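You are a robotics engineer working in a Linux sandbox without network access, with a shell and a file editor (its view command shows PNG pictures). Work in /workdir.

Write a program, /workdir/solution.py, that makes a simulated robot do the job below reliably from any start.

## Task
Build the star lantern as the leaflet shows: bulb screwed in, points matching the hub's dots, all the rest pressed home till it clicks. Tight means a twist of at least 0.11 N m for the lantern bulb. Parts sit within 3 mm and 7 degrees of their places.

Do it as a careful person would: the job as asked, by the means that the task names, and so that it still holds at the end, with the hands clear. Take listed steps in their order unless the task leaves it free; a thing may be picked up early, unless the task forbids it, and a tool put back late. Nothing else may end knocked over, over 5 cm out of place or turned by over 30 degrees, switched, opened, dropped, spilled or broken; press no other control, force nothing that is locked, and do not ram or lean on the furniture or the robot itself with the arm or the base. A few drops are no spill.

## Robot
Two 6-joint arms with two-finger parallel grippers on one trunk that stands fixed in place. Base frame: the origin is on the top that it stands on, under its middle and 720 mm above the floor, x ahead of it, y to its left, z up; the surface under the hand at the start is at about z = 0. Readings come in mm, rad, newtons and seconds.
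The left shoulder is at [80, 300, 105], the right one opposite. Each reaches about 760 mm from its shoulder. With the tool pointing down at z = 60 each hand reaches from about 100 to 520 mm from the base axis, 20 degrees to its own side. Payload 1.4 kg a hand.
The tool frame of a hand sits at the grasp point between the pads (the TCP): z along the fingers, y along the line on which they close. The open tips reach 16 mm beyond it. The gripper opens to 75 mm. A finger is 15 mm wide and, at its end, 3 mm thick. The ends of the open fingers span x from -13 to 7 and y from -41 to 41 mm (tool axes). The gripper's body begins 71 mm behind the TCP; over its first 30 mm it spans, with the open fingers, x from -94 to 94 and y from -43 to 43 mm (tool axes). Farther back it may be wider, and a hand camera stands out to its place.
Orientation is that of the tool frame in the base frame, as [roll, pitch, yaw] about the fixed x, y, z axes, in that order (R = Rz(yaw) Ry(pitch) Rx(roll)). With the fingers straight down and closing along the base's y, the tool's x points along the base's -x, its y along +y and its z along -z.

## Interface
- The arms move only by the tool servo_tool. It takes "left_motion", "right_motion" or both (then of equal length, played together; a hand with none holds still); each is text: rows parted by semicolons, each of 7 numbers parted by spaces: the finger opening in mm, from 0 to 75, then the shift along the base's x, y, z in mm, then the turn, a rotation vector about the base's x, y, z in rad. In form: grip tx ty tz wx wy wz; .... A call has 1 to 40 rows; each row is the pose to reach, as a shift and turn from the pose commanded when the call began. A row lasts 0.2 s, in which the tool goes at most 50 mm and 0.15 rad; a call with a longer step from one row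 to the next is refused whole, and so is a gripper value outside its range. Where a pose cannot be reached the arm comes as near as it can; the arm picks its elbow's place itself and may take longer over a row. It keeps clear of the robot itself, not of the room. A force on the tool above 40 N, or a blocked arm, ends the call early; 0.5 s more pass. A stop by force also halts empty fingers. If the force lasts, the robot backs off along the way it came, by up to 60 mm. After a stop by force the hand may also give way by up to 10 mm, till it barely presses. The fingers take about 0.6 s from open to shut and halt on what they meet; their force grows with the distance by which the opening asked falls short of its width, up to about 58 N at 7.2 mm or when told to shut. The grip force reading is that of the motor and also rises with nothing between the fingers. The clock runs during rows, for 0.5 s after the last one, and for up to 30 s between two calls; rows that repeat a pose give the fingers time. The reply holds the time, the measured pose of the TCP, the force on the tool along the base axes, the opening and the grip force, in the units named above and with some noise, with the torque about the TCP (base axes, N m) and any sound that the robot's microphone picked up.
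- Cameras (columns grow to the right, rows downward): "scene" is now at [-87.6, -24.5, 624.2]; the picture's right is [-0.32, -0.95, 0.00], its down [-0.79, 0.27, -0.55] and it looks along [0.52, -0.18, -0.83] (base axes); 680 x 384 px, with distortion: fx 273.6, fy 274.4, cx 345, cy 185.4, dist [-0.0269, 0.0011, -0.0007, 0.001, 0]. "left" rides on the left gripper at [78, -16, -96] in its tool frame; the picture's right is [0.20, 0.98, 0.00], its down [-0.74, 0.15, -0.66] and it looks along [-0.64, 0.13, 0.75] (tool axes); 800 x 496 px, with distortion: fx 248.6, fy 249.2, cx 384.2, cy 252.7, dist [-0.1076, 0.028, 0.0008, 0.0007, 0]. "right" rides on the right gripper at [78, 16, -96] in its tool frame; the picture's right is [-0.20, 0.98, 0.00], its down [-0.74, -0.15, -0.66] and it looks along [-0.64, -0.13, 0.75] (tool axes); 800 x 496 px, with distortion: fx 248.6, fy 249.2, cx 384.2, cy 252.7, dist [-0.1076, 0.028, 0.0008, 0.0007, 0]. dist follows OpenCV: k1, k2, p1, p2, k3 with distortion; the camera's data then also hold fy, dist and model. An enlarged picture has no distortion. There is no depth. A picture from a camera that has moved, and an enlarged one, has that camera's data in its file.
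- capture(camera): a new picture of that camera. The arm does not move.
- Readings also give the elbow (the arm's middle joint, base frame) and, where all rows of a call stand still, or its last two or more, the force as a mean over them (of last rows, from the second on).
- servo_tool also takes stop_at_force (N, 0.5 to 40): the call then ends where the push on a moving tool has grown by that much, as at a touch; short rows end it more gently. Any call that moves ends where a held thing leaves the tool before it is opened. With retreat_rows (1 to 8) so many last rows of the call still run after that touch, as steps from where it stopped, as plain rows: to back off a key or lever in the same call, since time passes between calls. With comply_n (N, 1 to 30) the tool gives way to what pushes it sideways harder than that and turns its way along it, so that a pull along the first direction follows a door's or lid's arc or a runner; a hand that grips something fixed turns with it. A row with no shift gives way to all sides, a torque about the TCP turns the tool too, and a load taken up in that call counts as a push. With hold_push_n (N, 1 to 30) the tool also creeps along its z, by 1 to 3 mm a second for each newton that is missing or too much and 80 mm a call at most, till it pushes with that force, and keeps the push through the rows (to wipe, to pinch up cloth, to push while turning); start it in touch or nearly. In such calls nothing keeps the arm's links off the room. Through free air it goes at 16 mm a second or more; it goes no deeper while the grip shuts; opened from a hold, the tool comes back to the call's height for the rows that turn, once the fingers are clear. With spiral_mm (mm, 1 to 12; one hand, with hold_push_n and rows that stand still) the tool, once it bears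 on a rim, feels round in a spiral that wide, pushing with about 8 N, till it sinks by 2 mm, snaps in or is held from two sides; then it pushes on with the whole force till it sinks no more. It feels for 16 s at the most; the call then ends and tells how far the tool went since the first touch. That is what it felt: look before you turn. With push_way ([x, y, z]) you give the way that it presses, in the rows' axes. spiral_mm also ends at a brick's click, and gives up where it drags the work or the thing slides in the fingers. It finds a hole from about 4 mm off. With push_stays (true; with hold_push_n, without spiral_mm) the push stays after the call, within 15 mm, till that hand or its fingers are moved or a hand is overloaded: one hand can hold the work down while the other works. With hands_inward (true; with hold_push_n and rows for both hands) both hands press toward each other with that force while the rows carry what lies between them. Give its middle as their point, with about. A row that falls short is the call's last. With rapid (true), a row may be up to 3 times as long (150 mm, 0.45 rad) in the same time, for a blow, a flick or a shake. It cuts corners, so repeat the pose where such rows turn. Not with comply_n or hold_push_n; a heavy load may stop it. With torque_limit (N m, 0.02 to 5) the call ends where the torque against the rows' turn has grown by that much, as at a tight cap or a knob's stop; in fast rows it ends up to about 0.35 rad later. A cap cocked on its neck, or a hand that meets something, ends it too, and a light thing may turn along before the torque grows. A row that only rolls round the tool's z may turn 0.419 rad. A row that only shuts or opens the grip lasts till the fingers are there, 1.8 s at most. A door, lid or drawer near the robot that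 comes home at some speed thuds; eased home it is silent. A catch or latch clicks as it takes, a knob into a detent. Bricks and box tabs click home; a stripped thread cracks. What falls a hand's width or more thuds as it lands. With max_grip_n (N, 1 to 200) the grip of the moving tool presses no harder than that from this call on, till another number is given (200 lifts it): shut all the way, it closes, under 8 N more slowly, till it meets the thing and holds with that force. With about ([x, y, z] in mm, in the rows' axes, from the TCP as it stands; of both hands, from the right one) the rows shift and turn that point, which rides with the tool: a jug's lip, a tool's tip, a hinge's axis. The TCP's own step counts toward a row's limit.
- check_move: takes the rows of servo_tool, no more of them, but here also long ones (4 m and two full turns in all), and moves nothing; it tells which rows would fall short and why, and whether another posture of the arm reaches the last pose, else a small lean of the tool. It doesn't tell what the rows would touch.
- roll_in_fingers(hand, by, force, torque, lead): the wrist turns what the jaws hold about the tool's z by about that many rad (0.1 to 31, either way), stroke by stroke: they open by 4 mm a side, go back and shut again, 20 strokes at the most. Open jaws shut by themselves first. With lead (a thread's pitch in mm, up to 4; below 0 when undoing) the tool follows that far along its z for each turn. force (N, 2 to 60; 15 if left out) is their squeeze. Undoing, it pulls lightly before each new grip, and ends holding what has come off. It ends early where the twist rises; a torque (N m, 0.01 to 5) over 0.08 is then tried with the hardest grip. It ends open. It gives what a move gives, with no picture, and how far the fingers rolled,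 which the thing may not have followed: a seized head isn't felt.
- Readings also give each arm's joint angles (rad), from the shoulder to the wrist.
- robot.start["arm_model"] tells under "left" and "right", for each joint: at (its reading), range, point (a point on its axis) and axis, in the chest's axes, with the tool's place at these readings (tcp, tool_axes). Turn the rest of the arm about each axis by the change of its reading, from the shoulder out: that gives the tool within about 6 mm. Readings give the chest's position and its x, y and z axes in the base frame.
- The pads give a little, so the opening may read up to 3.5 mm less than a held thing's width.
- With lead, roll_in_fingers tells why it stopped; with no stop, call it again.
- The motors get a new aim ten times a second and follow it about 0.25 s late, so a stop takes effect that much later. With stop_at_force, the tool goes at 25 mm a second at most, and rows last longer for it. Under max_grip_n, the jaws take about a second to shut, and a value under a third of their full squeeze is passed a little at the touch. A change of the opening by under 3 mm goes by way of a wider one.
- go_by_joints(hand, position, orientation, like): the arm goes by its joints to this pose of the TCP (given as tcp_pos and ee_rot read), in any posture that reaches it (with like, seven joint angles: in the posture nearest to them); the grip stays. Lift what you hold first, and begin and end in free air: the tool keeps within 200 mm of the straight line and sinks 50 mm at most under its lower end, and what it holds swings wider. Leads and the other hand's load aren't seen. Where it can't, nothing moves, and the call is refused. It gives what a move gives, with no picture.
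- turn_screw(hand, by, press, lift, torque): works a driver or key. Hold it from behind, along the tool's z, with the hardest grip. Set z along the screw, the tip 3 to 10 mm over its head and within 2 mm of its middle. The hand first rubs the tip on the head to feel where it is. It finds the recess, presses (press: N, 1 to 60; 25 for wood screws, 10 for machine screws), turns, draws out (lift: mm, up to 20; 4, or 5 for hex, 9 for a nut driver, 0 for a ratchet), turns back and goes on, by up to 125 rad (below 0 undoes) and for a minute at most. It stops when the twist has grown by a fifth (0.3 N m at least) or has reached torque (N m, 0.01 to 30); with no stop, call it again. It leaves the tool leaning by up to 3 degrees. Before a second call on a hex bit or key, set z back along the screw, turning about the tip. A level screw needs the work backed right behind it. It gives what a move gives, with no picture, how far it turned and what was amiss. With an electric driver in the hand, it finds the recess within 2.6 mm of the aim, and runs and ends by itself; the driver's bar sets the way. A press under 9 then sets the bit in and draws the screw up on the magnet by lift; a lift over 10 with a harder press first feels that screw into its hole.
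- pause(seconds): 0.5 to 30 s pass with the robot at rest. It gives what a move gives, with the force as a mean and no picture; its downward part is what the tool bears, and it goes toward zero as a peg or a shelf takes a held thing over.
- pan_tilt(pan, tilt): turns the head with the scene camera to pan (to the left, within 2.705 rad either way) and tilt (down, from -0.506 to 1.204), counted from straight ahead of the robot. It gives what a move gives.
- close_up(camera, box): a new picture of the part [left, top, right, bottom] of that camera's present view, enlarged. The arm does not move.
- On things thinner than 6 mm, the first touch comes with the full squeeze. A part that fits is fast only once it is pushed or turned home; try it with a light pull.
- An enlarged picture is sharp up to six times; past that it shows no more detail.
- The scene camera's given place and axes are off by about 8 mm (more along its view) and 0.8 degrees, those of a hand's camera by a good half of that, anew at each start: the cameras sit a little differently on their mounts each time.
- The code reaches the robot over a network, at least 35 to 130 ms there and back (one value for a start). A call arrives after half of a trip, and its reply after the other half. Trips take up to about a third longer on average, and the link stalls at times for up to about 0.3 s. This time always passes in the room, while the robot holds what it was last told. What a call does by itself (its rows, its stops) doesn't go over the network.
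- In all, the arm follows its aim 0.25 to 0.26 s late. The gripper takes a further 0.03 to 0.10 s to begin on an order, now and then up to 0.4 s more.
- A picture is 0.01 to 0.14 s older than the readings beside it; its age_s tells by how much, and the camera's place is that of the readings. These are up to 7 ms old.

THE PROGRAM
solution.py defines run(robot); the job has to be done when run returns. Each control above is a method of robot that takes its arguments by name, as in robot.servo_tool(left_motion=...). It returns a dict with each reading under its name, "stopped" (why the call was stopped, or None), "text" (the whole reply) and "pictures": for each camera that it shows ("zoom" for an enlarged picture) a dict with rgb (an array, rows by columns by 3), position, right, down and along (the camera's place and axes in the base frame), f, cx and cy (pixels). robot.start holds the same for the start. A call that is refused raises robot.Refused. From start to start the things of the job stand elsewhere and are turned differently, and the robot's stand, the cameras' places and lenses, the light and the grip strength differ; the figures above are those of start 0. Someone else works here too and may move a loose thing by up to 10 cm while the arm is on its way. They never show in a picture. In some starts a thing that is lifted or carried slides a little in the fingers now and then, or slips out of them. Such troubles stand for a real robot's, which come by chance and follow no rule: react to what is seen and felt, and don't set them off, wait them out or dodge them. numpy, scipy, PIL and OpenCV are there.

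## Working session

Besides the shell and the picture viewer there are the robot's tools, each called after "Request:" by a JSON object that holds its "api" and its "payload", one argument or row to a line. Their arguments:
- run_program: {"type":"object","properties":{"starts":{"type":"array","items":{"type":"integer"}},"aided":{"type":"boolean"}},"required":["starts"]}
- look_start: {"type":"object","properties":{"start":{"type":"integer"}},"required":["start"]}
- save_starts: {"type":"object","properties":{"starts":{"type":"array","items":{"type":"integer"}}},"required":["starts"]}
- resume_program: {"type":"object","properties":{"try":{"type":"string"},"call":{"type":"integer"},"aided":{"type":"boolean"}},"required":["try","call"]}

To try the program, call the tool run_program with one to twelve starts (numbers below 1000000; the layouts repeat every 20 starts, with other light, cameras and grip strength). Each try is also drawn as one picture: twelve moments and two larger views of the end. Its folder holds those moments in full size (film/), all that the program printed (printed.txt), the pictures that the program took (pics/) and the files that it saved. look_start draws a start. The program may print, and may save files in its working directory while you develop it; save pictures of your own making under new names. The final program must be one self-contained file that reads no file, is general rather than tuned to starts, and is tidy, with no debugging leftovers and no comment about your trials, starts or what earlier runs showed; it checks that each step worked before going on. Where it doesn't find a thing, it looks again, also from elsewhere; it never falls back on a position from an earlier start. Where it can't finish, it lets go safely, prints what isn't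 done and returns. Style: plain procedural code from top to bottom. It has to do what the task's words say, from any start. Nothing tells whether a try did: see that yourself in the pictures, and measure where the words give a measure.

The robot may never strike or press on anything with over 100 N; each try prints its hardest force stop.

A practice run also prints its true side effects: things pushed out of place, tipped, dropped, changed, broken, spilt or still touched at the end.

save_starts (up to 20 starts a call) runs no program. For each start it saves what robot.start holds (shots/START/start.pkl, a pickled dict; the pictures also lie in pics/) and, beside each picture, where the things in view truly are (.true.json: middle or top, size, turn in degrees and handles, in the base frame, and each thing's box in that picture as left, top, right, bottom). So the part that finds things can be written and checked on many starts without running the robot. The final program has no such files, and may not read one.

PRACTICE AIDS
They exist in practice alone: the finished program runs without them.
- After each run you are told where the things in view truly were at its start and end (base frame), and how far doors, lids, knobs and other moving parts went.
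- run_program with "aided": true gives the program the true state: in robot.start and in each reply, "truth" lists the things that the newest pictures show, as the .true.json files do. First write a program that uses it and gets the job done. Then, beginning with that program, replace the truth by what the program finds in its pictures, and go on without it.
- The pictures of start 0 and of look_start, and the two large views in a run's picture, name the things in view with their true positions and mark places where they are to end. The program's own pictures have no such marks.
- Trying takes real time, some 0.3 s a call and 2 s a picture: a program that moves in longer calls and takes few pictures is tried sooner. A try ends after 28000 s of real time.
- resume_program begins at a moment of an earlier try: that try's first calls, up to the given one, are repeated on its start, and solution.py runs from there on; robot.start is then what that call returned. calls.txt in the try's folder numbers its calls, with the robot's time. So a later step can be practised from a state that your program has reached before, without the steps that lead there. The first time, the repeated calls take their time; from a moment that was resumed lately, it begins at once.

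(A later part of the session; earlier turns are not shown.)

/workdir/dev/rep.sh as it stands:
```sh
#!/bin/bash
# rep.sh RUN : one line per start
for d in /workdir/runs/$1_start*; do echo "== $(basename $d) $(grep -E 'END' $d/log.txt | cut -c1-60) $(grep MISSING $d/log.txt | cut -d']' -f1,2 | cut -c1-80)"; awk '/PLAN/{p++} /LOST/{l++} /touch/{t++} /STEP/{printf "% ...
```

Request:
{"api": "run_program", "payload": {
  "starts": [340,341,342,343,344,345,346,347,348,349,350,351]
}}

```text
start 340: the program ran to its end; ended at 846 s after 634 calls; force stops 0; side effects: none; picture: runs/036_start340/film.png
truly, at the start (base frame, mm): red star point middle [623.0, 161.0, 13.0], turned -161.0 degrees; yellow star point middle [144.0, 110.0, 13.0], turned 43.0 degrees; yellow star point middle [451.0, 117.0, 22.0], turned 61.0 degrees; green star point middle [371.0, 329.0, 13.0], turned -138.0 degrees; green star point middle [325.0, 197.0, 22.0], turned 50.0 degrees; lantern bulb middle [436.0, -18.0, 26.0], turned 175.0 degrees; short battery middle [448.0, -325.0, 24.0], turned 150.0 degrees; short battery middle [347.0, -466.0, 24.0], turned -100.0 degrees; locking ring middle [347.0, -243.0, 19.0], turned 107.0 degrees; lantern dome middle [157.0, -464.0, 30.0], turned 166.0 degrees; tassel middle [179.0, -253.0, 9.0], turned 22.0 degrees; tassel middle [263.0, -297.0, 18.0], turned 13.0 degrees; hanging loop middle [276.0, -430.0, 30.0], turned -90.0 degrees; lantern hub middle [377.0, -100.0, 19.0], turned -90.0 degrees; black project board middle [385.0, -100.0, 15.0], turned -90.0 degrees; star lantern leaflet middle [653.0, -410.0, 133.0], turned -90.0 degrees
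truly, at the end (base frame, mm): red star point middle [462.0, -99.0, 22.0], turned -88.0 degrees; yellow star point middle [407.0, -25.0, 22.0], turned -18.0 degrees; yellow star point middle [407.0, -176.0, 22.0], turned -162.0 degrees; green star point middle [319.0, -54.0, 22.0], turned 54.0 degrees; green star point middle [320.0, -148.0, 22.0], turned 127.0 degrees; lantern bulb middle [383.0, -100.0, 34.0], turned -117.0 degrees; locking ring middle [383.0, -100.0, 32.0], turned 107.0 degrees; lantern dome middle [383.0, -100.0, 55.0], turned -58.0 degrees; tassel middle [267.0, -15.0, 22.0], turned 52.0 degrees; tassel middle [268.0, -186.0, 22.0], turned 126.0 degrees; hanging loop middle [509.0, -98.0, 30.0], turned -89.0 degrees
The lantern is built.

start 341: the program ran to its end; ended at 943 s after 705 calls; force stops 0; side effects: none; picture: runs/036_start341/film.png
truly, at the start (base frame, mm): red star point middle [177.0, -148.0, 13.0], turned 89.0 degrees; yellow star point middle [481.0, 27.0, 22.0], turned 26.0 degrees; yellow star point middle [322.0, 155.0, 22.0], turned -70.0 degrees; green star point middle [521.0, 226.0, 13.0], turned -170.0 degrees; green star point middle [346.0, -55.0, 22.0], turned 111.0 degrees; lantern bulb middle [174.0, -371.0, 17.0], turned 81.0 degrees; short battery middle [534.0, -451.0, 24.0], turned 40.0 degrees; short battery middle [510.0, -484.0, 24.0], turned -13.0 degrees; locking ring middle [438.0, -350.0, 19.0], turned -49.0 degrees; lantern dome middle [452.0, -595.0, 37.0], turned -121.0 degrees; tassel middle [197.0, -233.0, 9.0], turned -148.0 degrees; tassel middle [265.0, -234.0, 18.0], turned -15.0 degrees; hanging loop middle [276.0, -530.0, 30.0], turned -90.0 degrees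; lantern hub middle [377.0, -200.0, 19.0], turned -90.0 degrees; black project board middle [385.0, -200.0, 15.0], turned -90.0 degrees
truly, at the end (base frame, mm): red star point middle [462.0, -199.0, 22.0], turned -88.0 degrees; yellow star point middle [408.0, -275.0, 22.0], turned -162.0 degrees; yellow star point middle [407.0, -125.0, 22.0], turned -18.0 degrees; green star point middle [319.0, -246.0, 22.0], turned 125.0 degrees; green star point middle [318.0, -155.0, 22.0], turned 55.0 degrees; locking ring middle [383.0, -200.0, 32.0], turned -4.0 degrees; lantern dome middle [383.0, -200.0, 55.0], turned -79.0 degrees; tassel middle [266.0, -283.0, 22.0], turned 126.0 degrees; tassel middle [265.0, -118.0, 22.0], turned 55.0 degrees; hanging loop middle [509.0, -198.0, 30.0], turned -88.0 degrees; lantern hub middle [377.0, -200.0, 19.0], turned -90.0 degrees; black project board middle [385.0, -200.0, 15.0], turned -90.0 degrees
The lantern is built.

start 342: the program ran to its end; ended at 801 s after 602 calls; force stops 0; side effects: none; picture: runs/036_start342/film.png
truly, at the start (base frame, mm): red star point middle [300.0, 347.0, 22.0], turned 154.0 degrees; yellow star point middle [282.0, 523.0, 22.0], turned 103.0 degrees; yellow star point middle [205.0, 252.0, 22.0], turned -92.0 degrees; green star point middle [404.0, 552.0, 17.0], turned -76.0 degrees; green star point middle [124.0, 140.0, 13.0], turned -35.0 degrees; lantern bulb middle [451.0, 224.0, 26.0], turned 91.0 degrees; short battery middle [390.0, -13.0, 24.0], turned -36.0 degrees; short battery middle [451.0, 112.0, 24.0], turned -131.0 degrees; locking ring middle [364.0, -118.0, 19.0], turned 92.0 degrees; lantern dome middle [415.0, -252.0,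 36.0], turned 156.0 degrees; tassel middle [310.0, -43.0, 18.0], turned 90.0 degrees; tassel middle [136.0, -218.0, 9.0], turned -62.0 degrees; hanging loop middle [226.0, -180.0, 30.0], turned -90.0 degrees; lantern hub middle [327.0, 150.0, 19.0], turned -90.0 degrees; black project board middle [335.0, 150.0, 15.0], turned -90.0 degrees; small yellow t-shirt middle [606.0, 229.0, 32.0], its own corners (two of the hem, then the upper outer ends) [[527.0, 225.0, 1.0], [599.0, 233.0, 1.0], [655.0, 131.0, 1.0], [551.0, 306.0, 1.0]], the middle of its top edge [690.0, 206.0, 5.0], 21% lying open
truly, at the end (base frame, mm): red star point middle [413.0, 150.0, 22.0], turned -89.0 degrees; yellow star point middle [358.0, 75.0, 22.0], turned -162.0 degrees; yellow star point middle [358.0, 225.0, 22.0], turned -18.0 degrees; green star point middle [269.0, 103.0, 22.0], turned 125.0 degrees; green star point middle [269.0, 195.0, 22.0], turned 55.0 degrees; lantern bulb middle [334.0, 150.0, 34.0], turned 19.0 degrees; short battery middle [334.0, 168.0, 30.0], turned -153.0 degrees; short battery middle [334.0, 131.0, 30.0], turned -100.0 degrees; locking ring middle [334.0, 150.0, 32.0], turned 78.0 degrees; lantern dome middle [334.0, 150.0, 55.0], turned -52.0 degrees; tassel middle [217.0, 233.0, 22.0], turned 53.0 degrees; tassel middle [217.0, 66.0, 22.0], turned 126.0 degrees; hanging loop middle [459.0, 151.0, 30.0], turned -90.0 degrees; star lantern leaflet middle [609.0, -164.0, 133.0], turned -90.0 degrees; lantern hub middle [328.0, 150.0, 19.0], turned -90.0 degrees; black project board middle [335.0, 150.0, 15.0], turned -90.0 degrees
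The lantern is built.

start 343: the program ran to its end; ended at 725 s after 524 calls; force stops 0; side effects: none; picture: runs/036_start343/film.png
truly, at the start (base frame, mm): red star point middle [477.0, 24.0, 22.0], turned -78.0 degrees; yellow star point middle [503.0, -298.0, 22.0], turned 175.0 degrees; yellow star point middle [266.0, 144.0, 22.0], turned 77.0 degrees; green star point middle [448.0, 236.0, 13.0], turned -16.0 degrees; green star point middle [282.0, -64.0, 22.0], turned 113.0 degrees; lantern bulb middle [194.0, -306.0, 17.0], turned 11.0 degrees; short battery middle [329.0, -541.0, 24.0], turned -18.0 degrees; locking ring middle [222.0, -203.0, 19.0], turned -94.0 degrees; lantern dome middle [404.0, -411.0, 39.0], turned 84.0 degrees; tassel middle [359.0, -335.0, 18.0], turned 80.0 degrees; tassel middle [190.0, -537.0, 9.0], turned -127.0 degrees; hanging loop middle [276.0, -530.0, 30.0], turned -90.0 degrees; lantern hub middle [377.0, -200.0, 19.0], turned -90.0 degrees; black project board middle [385.0, -200.0, 15.0], turned -90.0 degrees; small yellow t-shirt middle [656.0, -121.0, 32.0], its own corners (two of the hem, then the upper outer ends) [[577.0, -125.0, 1.0], [649.0, -117.0, 1.0], [705.0, -219.0, 1.0], [601.0, -44.0, 1.0]], the middle of its top edge [740.0, -144.0, 5.0], 21% lying open; star lantern leaflet middle [653.0, -510.0, 133.0], turned -90.0 degrees
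truly, at the end (base frame, mm): red star point middle [463.0, -198.0, 22.0], turned -89.0 degrees; yellow star point middle [408.0, -124.0, 22.0], turned -18.0 degrees; yellow star point middle [409.0, -274.0, 22.0], turned -162.0 degrees; green star point middle [320.0, -246.0, 22.0], turned 126.0 degrees; green star point middle [319.0, -154.0, 22.0], turned 56.0 degrees; locking ring middle [384.0, -199.0, 32.0], turned -95.0 degrees; lantern dome middle [384.0, -199.0, 55.0], turned 158.0 degrees; tassel middle [267.0, -118.0, 22.0], turned 55.0 degrees; tassel middle [268.0, -284.0, 22.0], turned 126.0 degrees; hanging loop middle [510.0, -197.0, 30.0], turned -88.0 degrees; lantern hub middle [378.0, -199.0, 19.0], turned -90.0 degrees; black project board middle [386.0, -199.0, 15.0], turned -90.0 degrees
The lantern is built.

start 344: the program ran to its end; ended at 780 s after 561 calls; force stops 0; side effects: none; picture: runs/036_start344/film.png
truly, at the start (base frame, mm): red star point middle [398.0, 180.0, 22.0], turned 9.0 degrees; yellow star point middle [170.0, -21.0, 21.0], turned -83.0 degrees; yellow star point middle [288.0, 167.0, 22.0], turned -115.0 degrees; green star point middle [484.0, 326.0, 22.0], turned 163.0 degrees; green star point middle [130.0, 181.0, 14.0], turned 65.0 degrees; lantern bulb middle [180.0, -111.0, 26.0], turned -115.0 degrees; short battery middle [256.0, -290.0, 24.0], turned -150.0 degrees; short battery middle [454.0, -218.0, 24.0], turned 175.0 degrees; locking ring middle [359.0, -191.0, 19.0], turned 23.0 degrees; lantern dome middle [389.0, -332.0, 39.0], turned -28.0 degrees; tassel middle [327.0, -492.0, 9.0], turned -14.0 degrees; tassel middle [145.0, -279.0, 9.0], turned 175.0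 degrees; star lantern leaflet middle [603.0, -360.0, 133.0], turned -90.0 degrees; lantern hub middle [327.0, -50.0, 19.0], turned -90.0 degrees; black project board middle [335.0, -50.0, 15.0], turned -90.0 degrees; small yellow t-shirt middle [606.0, 29.0, 32.0], its own corners (two of the hem, then the upper outer ends) [[527.0, 25.0, 1.0], [599.0, 33.0, 1.0], [655.0, -69.0, 1.0], [551.0, 106.0, 1.0]], the middle of its top edge [690.0, 6.0, 5.0], 21% lying open
truly, at the end (base frame, mm): red star point middle [412.0, -51.0, 22.0], turned -91.0 degrees; yellow star point middle [357.0, 25.0, 22.0], turned -18.0 degrees; yellow star point middle [357.0, -125.0, 22.0], turned -162.0 degrees; green star point middle [269.0, -97.0, 22.0], turned 127.0 degrees; green star point middle [270.0, -3.0, 22.0], turned 53.0 degrees; locking ring middle [333.0, -50.0, 32.0], turned 25.0 degrees; lantern dome middle [333.0, -50.0, 55.0], turned 78.0 degrees; tassel middle [218.0, 36.0, 22.0], turned 54.0 degrees; tassel middle [218.0, -135.0, 22.0], turned 126.0 degrees; hanging loop middle [459.0, -52.0, 30.0], turned -91.0 degrees
The lantern is built.

start 345: the program ran to its end; ended at 798 s after 607 calls; force stops 0; side effects: none; picture: runs/036_start345/film.png
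truly, at the start (base frame, mm): red star point middle [556.0, 67.0, 20.0], turned -69.0 degrees; yellow star point middle [245.0, -43.0, 22.0], turned 152.0 degrees; yellow star point middle [162.0, 116.0, 13.0], turned -64.0 degrees; green star point middle [432.0, 138.0, 22.0], turned -149.0 degrees; green star point middle [141.0, -176.0, 13.0], turned -119.0 degrees; lantern bulb middle [423.0, -64.0, 26.0], turned 18.0 degrees; short battery middle [155.0, -469.0, 15.0], turned 166.0 degrees; short battery middle [253.0, -416.0, 24.0], turned -29.0 degrees; locking ring middle [387.0, -443.0, 19.0], turned -10.0 degrees; lantern dome middle [383.0, -594.0, 37.0], turned -39.0 degrees; tassel middle [278.0, -163.0, 18.0], turned -11.0 degrees; tassel middle [170.0, -389.0, 9.0], turned -116.0 degrees; hanging loop middle [276.0, -530.0, 30.0], turned -90.0 degrees
truly, at the end (base frame, mm): red star point middle [463.0, -198.0, 22.0], turned -89.0 degrees; yellow star point middle [408.0, -274.0, 22.0], turned -161.0 degrees; yellow star point middle [407.0, -124.0, 22.0], turned -18.0 degrees; green star point middle [319.0, -154.0, 22.0], turned 56.0 degrees; green star point middle [319.0, -246.0, 22.0], turned 126.0 degrees; locking ring middle [384.0, -199.0, 32.0], turned -8.0 degrees; lantern dome middle [384.0, -199.0, 55.0], turned 9.0 degrees; tassel middle [268.0, -284.0, 22.0], turned 126.0 degrees; tassel middle [266.0, -117.0, 22.0], turned 53.0 degrees; hanging loop middle [509.0, -198.0, 30.0], turned -90.0 degrees; lantern hub middle [378.0, -200.0, 19.0], turned -90.0 degrees; black project board middle [385.0, -199.0, 15.0], turned -90.0 degrees
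The lantern is built.

start 346: the program ran to its end; ended at 834 s after 656 calls; force stops 0; side effects: none; picture: runs/036_start346/film.png
truly, at the start (base frame, mm): red star point middle [498.0, 20.0, 22.0], turned 150.0 degrees; yellow star point middle [234.0, -89.0, 22.0], turned -132.0 degrees; yellow star point middle [639.0, 120.0, 13.0], turned 61.0 degrees; green star point middle [424.0, 206.0, 18.0], turned 153.0 degrees; green star point middle [382.0, -69.0, 22.0], turned 130.0 degrees; lantern bulb middle [520.0, -61.0, 26.0], turned -4.0 degrees; short battery middle [288.0, -272.0, 24.0], turned -161.0 degrees; short battery middle [318.0, -517.0, 24.0], turned 31.0 degrees; locking ring middle [435.0, -497.0, 19.0], turned 21.0 degrees; lantern dome middle [205.0, -376.0, 36.0], turned 33.0 degrees; tassel middle [500.0, -211.0, 18.0], turned 21.0 degrees; tassel middle [207.0, -283.0, 10.0], turned 105.0 degrees; hanging loop middle [276.0, -530.0, 30.0], turned -90.0 degrees; lantern hub middle [377.0, -200.0, 19.0], turned -90.0 degrees; black project board middle [385.0, -200.0, 15.0], turned -90.0 degrees; small yellow t-shirt middle [656.0, -121.0, 32.0], its own corners (two of the hem, then the upper outer ends) [[577.0, -125.0, 1.0], [649.0, -117.0, 1.0], [705.0, -219.0, 1.0], [601.0, -44.0, 1.0]], the middle of its top edge [740.0, -144.0, 5.0], 21% lying open
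truly, at the end (base frame, mm): red star point middle [463.0, -199.0, 22.0], turned -88.0 degrees; yellow star point middle [407.0, -125.0, 22.0], turned -18.0 degrees; yellow star point middle [408.0, -275.0, 22.0], turned -162.0 degrees; green star point middle [320.0, -248.0, 22.0], turned 127.0 degrees; green star point middle [319.0, -155.0, 22.0], turned 55.0 degrees; lantern bulb middle [383.0, -200.0, 34.0], turned 120.0 degrees; locking ring middle [383.0, -200.0, 32.0], turned -24.0 degrees; lantern dome middle [383.0, -200.0, 55.0], turned -76.0 degrees; tassel middle [268.0, -286.0, 22.0], turned 126.0 degrees; tassel middle [267.0, -117.0, 22.0], turned 52.0 degrees; hanging loop middle [509.0, -198.0, 30.0], turned -89.0 degrees; lantern hub middle [377.0, -200.0, 19.0], turned -90.0 degrees; black project board middle [385.0, -200.0, 15.0], turned -90.0 degrees
The lantern is built.

start 347: the program ran to its end; ended at 804 s after 571 calls; force stops 0; side effects: none; picture: runs/036_start347/film.png
truly, at the start (base frame, mm): red star point middle [348.0, 250.0, 22.0], turned -66.0 degrees; yellow star point middle [496.0, 165.0, 22.0], turned -157.0 degrees; yellow star point middle [216.0, 266.0, 20.0], turned -91.0 degrees; green star point middle [199.0, 12.0, 16.0], turned 174.0 degrees; green star point middle [151.0, -200.0, 13.0], turned -159.0 degrees; lantern bulb middle [501.0, -400.0, 26.0], turned 118.0 degrees; short battery middle [376.0, -514.0, 15.0], turned -156.0 degrees; short battery middle [394.0, -217.0, 24.0], turned -7.0 degrees; locking ring middle [268.0, -516.0, 15.0], turned 169.0 degrees; lantern dome middle [405.0, -430.0, 39.0], turned -90.0 degrees; tassel middle [192.0, -205.0, 9.0],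 turned 157.0 degrees; tassel middle [387.0, -334.0, 18.0], turned 137.0 degrees; hanging loop middle [276.0, -430.0, 30.0], turned -90.0 degrees; lantern hub middle [377.0, -100.0, 19.0], turned -90.0 degrees; black project board middle [385.0, -100.0, 15.0], turned -90.0 degrees; small yellow t-shirt middle [656.0, -21.0, 32.0], its own corners (two of the hem, then the upper outer ends) [[577.0, -25.0, 1.0], [649.0, -17.0, 1.0], [705.0, -119.0, 1.0], [601.0, 56.0, 1.0]], the middle of its top edge [740.0, -44.0, 5.0], 21% lying open
truly, at the end (base frame, mm): red star point middle [463.0, -102.0, 22.0], turned -91.0 degrees; yellow star point middle [407.0, -175.0, 22.0], turned -162.0 degrees; yellow star point middle [407.0, -25.0, 22.0], turned -18.0 degrees; green star point middle [319.0, -55.0, 22.0], turned 55.0 degrees; green star point middle [320.0, -147.0, 22.0], turned 127.0 degrees; locking ring middle [383.0, -100.0, 32.0], turned -102.0 degrees; lantern dome middle [383.0, -100.0, 55.0], turned -76.0 degrees; tassel middle [266.0, -17.0, 22.0], turned 54.0 degrees; tassel middle [268.0, -186.0, 22.0], turned 125.0 degrees; hanging loop middle [509.0, -103.0, 30.0], turned -92.0 degrees
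The lantern is built.

start 348: the program ran to its end; ended at 727 s after 548 calls; force stops 0; side effects: none; picture: runs/036_start348/film.png
truly, at the start (base frame, mm): red star point middle [415.0, -77.0, 22.0], turned 9.0 degrees; yellow star point middle [422.0, 161.0, 22.0], turned 26.0 degrees; yellow star point middle [131.0, -107.0, 22.0], turned -135.0 degrees; green star point middle [225.0, 172.0, 22.0], turned 169.0 degrees; green star point middle [114.0, 27.0, 20.0], turned -119.0 degrees; lantern bulb middle [295.0, -623.0, 17.0], turned -131.0 degrees; short battery middle [266.0, -343.0, 24.0], turned 159.0 degrees; locking ring middle [321.0, -445.0, 19.0], turned 81.0 degrees; lantern dome middle [179.0, -600.0, 36.0], turned 88.0 degrees; tassel middle [123.0, -447.0, 18.0], turned -27.0 degrees; tassel middle [177.0, -344.0, 18.0], turned 130.0 degrees; hanging loop middle [176.0, -530.0, 30.0], turned -90.0 degrees; lantern hub middle [277.0, -200.0, 19.0], turned -90.0 degrees; black project board middle [285.0, -200.0, 15.0], turned -90.0 degrees; small yellow t-shirt middle [556.0, -121.0, 32.0], its own corners (two of the hem, then the upper outer ends) [[477.0, -125.0, 1.0], [549.0, -117.0, 1.0], [605.0, -219.0, 1.0], [501.0, -44.0, 1.0]], the middle of its top edge [640.0, -144.0, 5.0], 21% lying open; star lantern leaflet middle [553.0, -510.0, 133.0], turned -90.0 degrees
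truly, at the end (base frame, mm): red star point middle [363.0, -199.0, 22.0], turned -89.0 degrees; yellow star point middle [308.0, -275.0, 22.0], turned -162.0 degrees; yellow star point middle [308.0, -125.0, 22.0], turned -18.0 degrees; green star point middle [219.0, -155.0, 22.0], turned 55.0 degrees; green star point middle [219.0, -247.0, 22.0], turned 126.0 degrees; locking ring middle [284.0, -201.0, 32.0], turned 80.0 degrees; lantern dome middle [284.0, -201.0, 55.0], turned -154.0 degrees; tassel middle [167.0, -118.0, 22.0], turned 53.0 degrees; tassel middle [167.0, -284.0, 22.0], turned 124.0 degrees; hanging loop middle [410.0, -199.0, 30.0], turned -90.0 degrees; lantern hub middle [278.0, -201.0, 19.0], turned -90.0 degrees; black project board middle [285.0, -200.0, 15.0], turned -90.0 degrees; star lantern leaflet middle [553.0, -510.0, 133.0], turned -90.0 degrees
The lantern is built.

start 349: the program ran to its end; ended at 798 s after 579 calls; force stops 0; side effects: none; picture: runs/036_start349/film.png
truly, at the start (base frame, mm): red star point middle [456.0, 237.0, 13.0], turned 18.0 degrees; yellow star point middle [484.0, -69.0, 22.0], turned -114.0 degrees; yellow star point middle [249.0, -228.0, 22.0], turned 154.0 degrees; green star point middle [326.0, 158.0, 22.0], turned -4.0 degrees; green star point middle [240.0, -1.0, 22.0], turned 15.0 degrees; lantern bulb middle [496.0, -145.0, 26.0], turned 36.0 degrees; short battery middle [366.0, -603.0, 15.0], turned -131.0 degrees; short battery middle [309.0, -329.0, 24.0], turned -162.0 degrees; locking ring middle [419.0, -349.0, 19.0], turned -160.0 degrees; lantern dome middle [405.0, -530.0, 39.0], turned -90.0 degrees; tassel middle [205.0, -408.0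, 10.0], turned 105.0 degrees; tassel middle [427.0, -619.0, 9.0], turned -48.0 degrees; hanging loop middle [276.0, -530.0, 30.0], turned -90.0 degrees; lantern hub middle [377.0, -200.0, 19.0], turned -90.0 degrees; black project board middle [385.0, -200.0, 15.0], turned -90.0 degrees; small yellow t-shirt middle [656.0, -121.0, 32.0], its own corners (two of the hem, then the upper outer ends) [[577.0, -125.0, 1.0], [649.0, -117.0, 1.0], [705.0, -219.0, 1.0], [601.0, -44.0, 1.0]], the middle of its top edge [740.0, -144.0, 5.0], 21% lying open
truly, at the end (base frame, mm): red star point middle [462.0, -199.0, 22.0], turned -88.0 degrees; yellow star point middle [407.0, -125.0, 22.0], turned -18.0 degrees; yellow star point middle [407.0, -275.0, 22.0], turned -162.0 degrees; green star point middle [318.0, -245.0, 22.0], turned 125.0 degrees; green star point middle [318.0, -154.0, 22.0], turned 56.0 degrees; locking ring middle [383.0, -200.0, 32.0], turned -161.0 degrees; lantern dome middle [383.0, -200.0, 55.0], turned 105.0 degrees; tassel middle [266.0, -117.0, 22.0], turned 53.0 degrees; tassel middle [266.0, -282.0, 22.0], turned 125.0 degrees; hanging loop middle [509.0, -198.0, 30.0], turned -89.0 degrees; lantern hub middle [377.0, -200.0, 19.0], turned -90.0 degrees; black project board middle [385.0, -200.0, 15.0], turned -90.0 degrees
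The lantern is built.

start 350: the program ran to its end; ended at 802 s after 641 calls; force stops 0; side effects: none; picture: runs/036_start350/film.png
truly, at the start (base frame, mm): red star point middle [363.0, 155.0, 22.0], turned -90.0 degrees; yellow star point middle [505.0, 170.0, 13.0], turned -15.0 degrees; yellow star point middle [334.0, 324.0, 13.0], turned 76.0 degrees; green star point middle [176.0, 242.0, 22.0], turned 66.0 degrees; green star point middle [146.0, 20.0, 22.0], turned 63.0 degrees; lantern bulb middle [278.0, -491.0, 17.0], turned 130.0 degrees; short battery middle [386.0, -220.0, 24.0], turned 135.0 degrees; short battery middle [332.0, -515.0, 15.0], turned 135.0 degrees; locking ring middle [136.0, -162.0, 19.0], turned 120.0 degrees; lantern dome middle [311.0, -222.0, 39.0], turned 73.0 degrees; tassel middle [93.0, -472.0, 12.0], turned -60.0 degrees; tassel middle [160.0, -316.0, 18.0], turned 85.0 degrees; hanging loop middle [176.0, -430.0, 30.0], turned -90.0 degrees; star lantern leaflet middle [553.0, -410.0, 133.0], turned -90.0 degrees; small yellow t-shirt middle [556.0, -21.0, 32.0], its own corners (two of the hem, then the upper outer ends) [[477.0, -25.0, 1.0], [549.0, -17.0, 1.0], [605.0, -119.0, 1.0], [501.0, 56.0, 1.0]], the middle of its top edge [640.0, -44.0, 5.0], 21% lying open; lantern hub middle [277.0, -100.0, 19.0], turned -90.0 degrees
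truly, at the end (base frame, mm): red star point middle [363.0, -100.0, 22.0], turned -89.0 degrees; yellow star point middle [307.0, -25.0, 22.0], turned -18.0 degrees; yellow star point middle [308.0, -175.0, 22.0], turned -162.0 degrees; green star point middle [220.0, -147.0, 22.0], turned 127.0 degrees; green star point middle [219.0, -55.0, 22.0], turned 55.0 degrees; locking ring middle [283.0, -100.0, 32.0], turned 119.0 degrees; lantern dome middle [283.0, -100.0, 55.0], turned 178.0 degrees; tassel middle [166.0, -18.0, 22.0], turned 54.0 degrees; tassel middle [168.0, -186.0, 22.0], turned 126.0 degrees; hanging loop middle [409.0, -99.0, 30.0], turned -90.0 degrees; star lantern leaflet middle [553.0, -410.0, 133.0], turned -90.0 degrees
The lantern is built.

start 351: the program ran to its end; ended at 936 s after 656 calls; force stops 0; side effects: none; picture: runs/036_start351/film.png
truly, at the start (base frame, mm): red star point middle [450.0, 236.0, 22.0], turned 121.0 degrees; yellow star point middle [459.0, 59.0, 22.0], turned 5.0 degrees; yellow star point middle [320.0, 297.0, 18.0], turned 80.0 degrees; green star point middle [137.0, 154.0, 13.0], turned -10.0 degrees; green star point middle [94.0, -112.0, 13.0], turned -161.0 degrees; lantern bulb middle [247.0, -506.0, 17.0], turned 4.0 degrees; short battery middle [497.0, -181.0, 24.0], turned 39.0 degrees; short battery middle [480.0, -209.0, 24.0], turned -94.0 degrees; locking ring middle [405.0, -315.0, 19.0], turned -90.0 degrees; lantern dome middle [201.0, -343.0, 36.0], turned -149.0 degrees; tassel middle [195.0, -236.0, 12.0], turned -155.0 degrees; tassel middle [262.0, -57.0, 18.0], turned 32.0 degrees; hanging loop middle [276.0, -430.0, 30.0], turned -90.0 degrees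; lantern hub middle [377.0, -100.0, 19.0], turned -90.0 degrees; black project board middle [385.0, -100.0, 15.0], turned -90.0 degrees; star lantern leaflet middle [653.0, -410.0, 133.0], turned -90.0 degrees
truly, at the end (base frame, mm): red star point middle [463.0, -98.0, 22.0], turned -88.0 degrees; yellow star point middle [408.0, -24.0, 22.0], turned -18.0 degrees; yellow star point middle [408.0, -175.0, 22.0], turned -162.0 degrees; green star point middle [320.0, -53.0, 22.0], turned 53.0 degrees; green star point middle [319.0, -146.0, 22.0], turned 126.0 degrees; locking ring middle [383.0, -100.0, 32.0], turned -89.0 degrees; lantern dome middle [383.0, -100.0, 55.0], turned 106.0 degrees; tassel middle [267.0, -183.0, 22.0], turned 125.0 degrees; tassel middle [268.0, -15.0, 22.0], turned 55.0 degrees; hanging loop middle [509.0, -97.0, 30.0], turned -89.0 degrees
The lantern is built.
```

```bash
cd /workdir/dev; ./rep.sh 036; for d in ../runs/036_start*; do echo $(basename $d) snaps $(grep -c "heard: snap" $d/log.txt) other: $(grep TEXT $d/log.txt | grep -v "heard: snap" | cut -c1-130 | head -5) ontop $(grep -c "ON TOP" $d/log.txt) held $(grep -c "HELD BACK" $d/log.txt) twist $(grep "twist True" $d/log.txt | cut -d' ' -f6-); done
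```

```text
== 036_start340 [634 846s p208] END real 1660 [60 56s p41] MISSING [
bulb:198s/p2/t1 batt:35s/p1/t1 batt:30s/p1/t1 red:76s/p2/t1 yell:35s/p1/t1 yell:74s/p2/t1 gree:74s/p3/t1/LOST1 gree:67s/p2/t1 ring:26s/p1/t1 dome:33s/p1/t1 tass:45s/p1/t1 tass:66s/p2/t1 loop:28s/p1/t1 
== 036_start341 [705 943s p231] END real 1795 [78 76s p47] MISSING [
bulb:165s/p1/t1 batt:54s/p1/t2 batt:60s/p3/t1 red:58s/p2/t1 yell:36s/p1/t1 yell:93s/p3/t1 gree:36s/p1/t1 gree:103s/p3/t1 ring:32s/p1/t1 dome:32s/p1/t1 tass:48s/p1/t1 tass:116s/p4/t2 loop:32s/p1/t1 
== 036_start342 [602 801s p202] END real 1618 [71 60s p47] MISSING [
bulb:161s/p1/t1 batt:31s/p1/t1 batt:35s/p1/t1 red:62s/p1/t2 yell:30s/p1/t1 yell:62s/p2/t1 gree:31s/p1/t1 gree:43s/p1/t1 ring:49s/p2/t1 dome:37s/p1/t1 tass:78s/p2/t1 tass:78s/p2/t1 loop:40s/p1/t1 
== 036_start343 [524 725s p173] END real 1493 [55 54s p36] MISSING [
bulb:164s/p1/t1 batt:32s/p1/t1 batt:37s/p1/t1 red:32s/p1/t1 yell:36s/p1/t1 yell:47s/p1/t1 gree:31s/p1/t1 gree:68s/p2/t1 ring:28s/p1/t1 dome:31s/p1/t1 tass:44s/p1/t1 tass:80s/p2/t1 loop:38s/p1/t1 
== 036_start344 [561 780s p184] END real 1528 [58 64s p38] MISSING [
bulb:174s/p1/t1 batt:30s/p1/t1 batt:33s/p1/t1 red:70s/p2/t1 yell:33s/p2/t1 yell:61s/p2/t1 gree:38s/p1/t1 gree:38s/p1/t1 ring:36s/p1/t1 dome:40s/p1/t1 tass:72s/p2/t1 tass:58s/p1/t2 loop:29s/p1/t1 
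== 036_start345 [607 798s p213] END real 1598 [94 85s p59] MISSING [
bulb:160s/p1/t1 batt:31s/p1/t1 batt:33s/p1/t1 red:65s/p2/t1 yell:31s/p1/t1 yell:29s/p1/t1 gree:99s/p3/t1 gree:64s/p2/t1 ring:30s/p1/t1 dome:31s/p1/t1 tass:68s/p1/t2 tass:40s/p1/t1 loop:27s/p1/t1 
== 036_start346 [656 834s p222] END real 1662 [95 82s p60] MISSING [
bulb:169s/p1/t1 batt:31s/p1/t1 batt:40s/p1/t1 red:92s/p3/t1 yell:54s/p2/t1 yell:75s/p2/t1 gree:29s/p1/t1 gree:62s/p2/t1 ring:66s/p3/t1 dome:29s/p1/t1 tass:36s/p1/t1 tass:37s/p1/t1 loop:28s/p1/t1 
== 036_start347 [571 804s p186] END real 1620 [49 54s p33] MISSING [
bulb:171s/p1/t1 batt:38s/p1/t1 batt:35s/p1/t1 red:68s/p2/t1 yell:36s/p1/t1 yell:65s/p2/t1 gree:35s/p1/t1 gree:34s/p1/t1 ring:42s/p1/t1 dome:33s/p1/t1 tass:80s/p2/t1 tass:80s/p2/t1 loop:28s/p1/t1 
== 036_start348 [548 727s p192] END real 1488 [86 87s p53] MISSING [
bulb:162s/p1/t1 batt:31s/p1/t1 batt:36s/p1/t1 red:32s/p1/t1 yell:33s/p1/t1 yell:73s/p2/t1 gree:43s/p1/t1 gree:62s/p2/t1 ring:32s/p1/t1 dome:32s/p1/t1 tass:37s/p1/t1 tass:35s/p1/t1 loop:30s/p1/t1 
== 036_start349 [579 798s p205] END real 1563 [88 90s p54] MISSING [
bulb:181s/p2/t1 batt:32s/p1/t1 batt:37s/p1/t1 red:74s/p2/t1 yell:36s/p1/t1 yell:55s/p2/t1 gree:31s/p1/t1 gree:76s/p2/t1 ring:38s/p1/t1 dome:46s/p2/t1 tass:34s/p1/t1 tass:36s/p1/t1 loop:29s/p1/t1 
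== 036_start350 [641 802s p246] END real 1652 [124 94s p90] MISSING [
bulb:162s/p1/t1 batt:31s/p1/t1 batt:31s/p1/t1 red:36s/p1/t1 yell:32s/p1/t1 yell:87s/p3/t1 gree:29s/p1/t1 gree:94s/p3/t1 ring:34s/p1/t1 dome:29s/p1/t1 tass:45s/p1/t1 tass:67s/p2/t1 loop:27s/p1/t1 
== 036_start351 [656 936s p216] END real 1752 [84 86s p50] MISSING [
bulb:168s/p1/t1 batt:35s/p1/t1 batt:34s/p1/t1 red:75s/p2/t1 yell:38s/p1/t1 yell:76s/p2/t1 gree:38s/p1/t1 gree:75s/p3/t1 ring:31s/p1/t1 dome:32s/p1/t1 tass:134s/p4/t2 tass:81s/p2/t1 loop:28s/p1/t1 
036_start340 snaps 7 other: [384 515s p123] TEXT stopped in row 4 (left hand): the held thing left the tool; the commanded pose is now the measured one stoppe ontop 0 held 0 twist 17.6 [0.05, -0.06, 0.37] None
036_start341 snaps 7 other: ontop 0 held 0 twist 17.1 [-0.06, 0.07, 0.38] None
036_start342 snaps 7 other: ontop 0 held 0 twist 10.3 [-0.07, -0.1, 0.39] None
036_start343 snaps 7 other: ontop 0 held 0 twist 15.5 [0.03, -0.16, 0.41] None
036_start344 snaps 7 other: ontop 0 held 0 twist 14.5 [0.16, -0.15, 0.58] None
036_start345 snaps 7 other: ontop 0 held 0 twist 10.0 [0.09, 0.06, 0.45] None
036_start346 snaps 7 other: ontop 0 held 0 twist 9.5 [0.17, -0.09, 0.55] None
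036_start347 snaps 7 other: ontop 0 held 0 twist 12.7 [0.16, -0.1, 0.42] None
036_start348 snaps 7 other: ontop 0 held 0 twist 10.3 [0.01, -0.05, 0.4] None
036_start349 snaps 7 other: ontop 0 held 0 twist 10.3 [0.07, -0.09, 0.41] None
036_start350 snaps 7 other: ontop 0 held 0 twist 14.5 [0.11, -0.11, 0.48] None
036_start351 snaps 7 other: [402 566s p132] TEXT None right hand out of reach, approached as far as the arm can: row 3 (row 3: the arm would meet the robot's [409 573s p134] TEXT None right hand out of reach, approached as far as the arm can: row 4 (row 4: the arm would meet the robot's ontop 0 held 0 twist 15.5 [0.0, -0.07, 0.41] None
```

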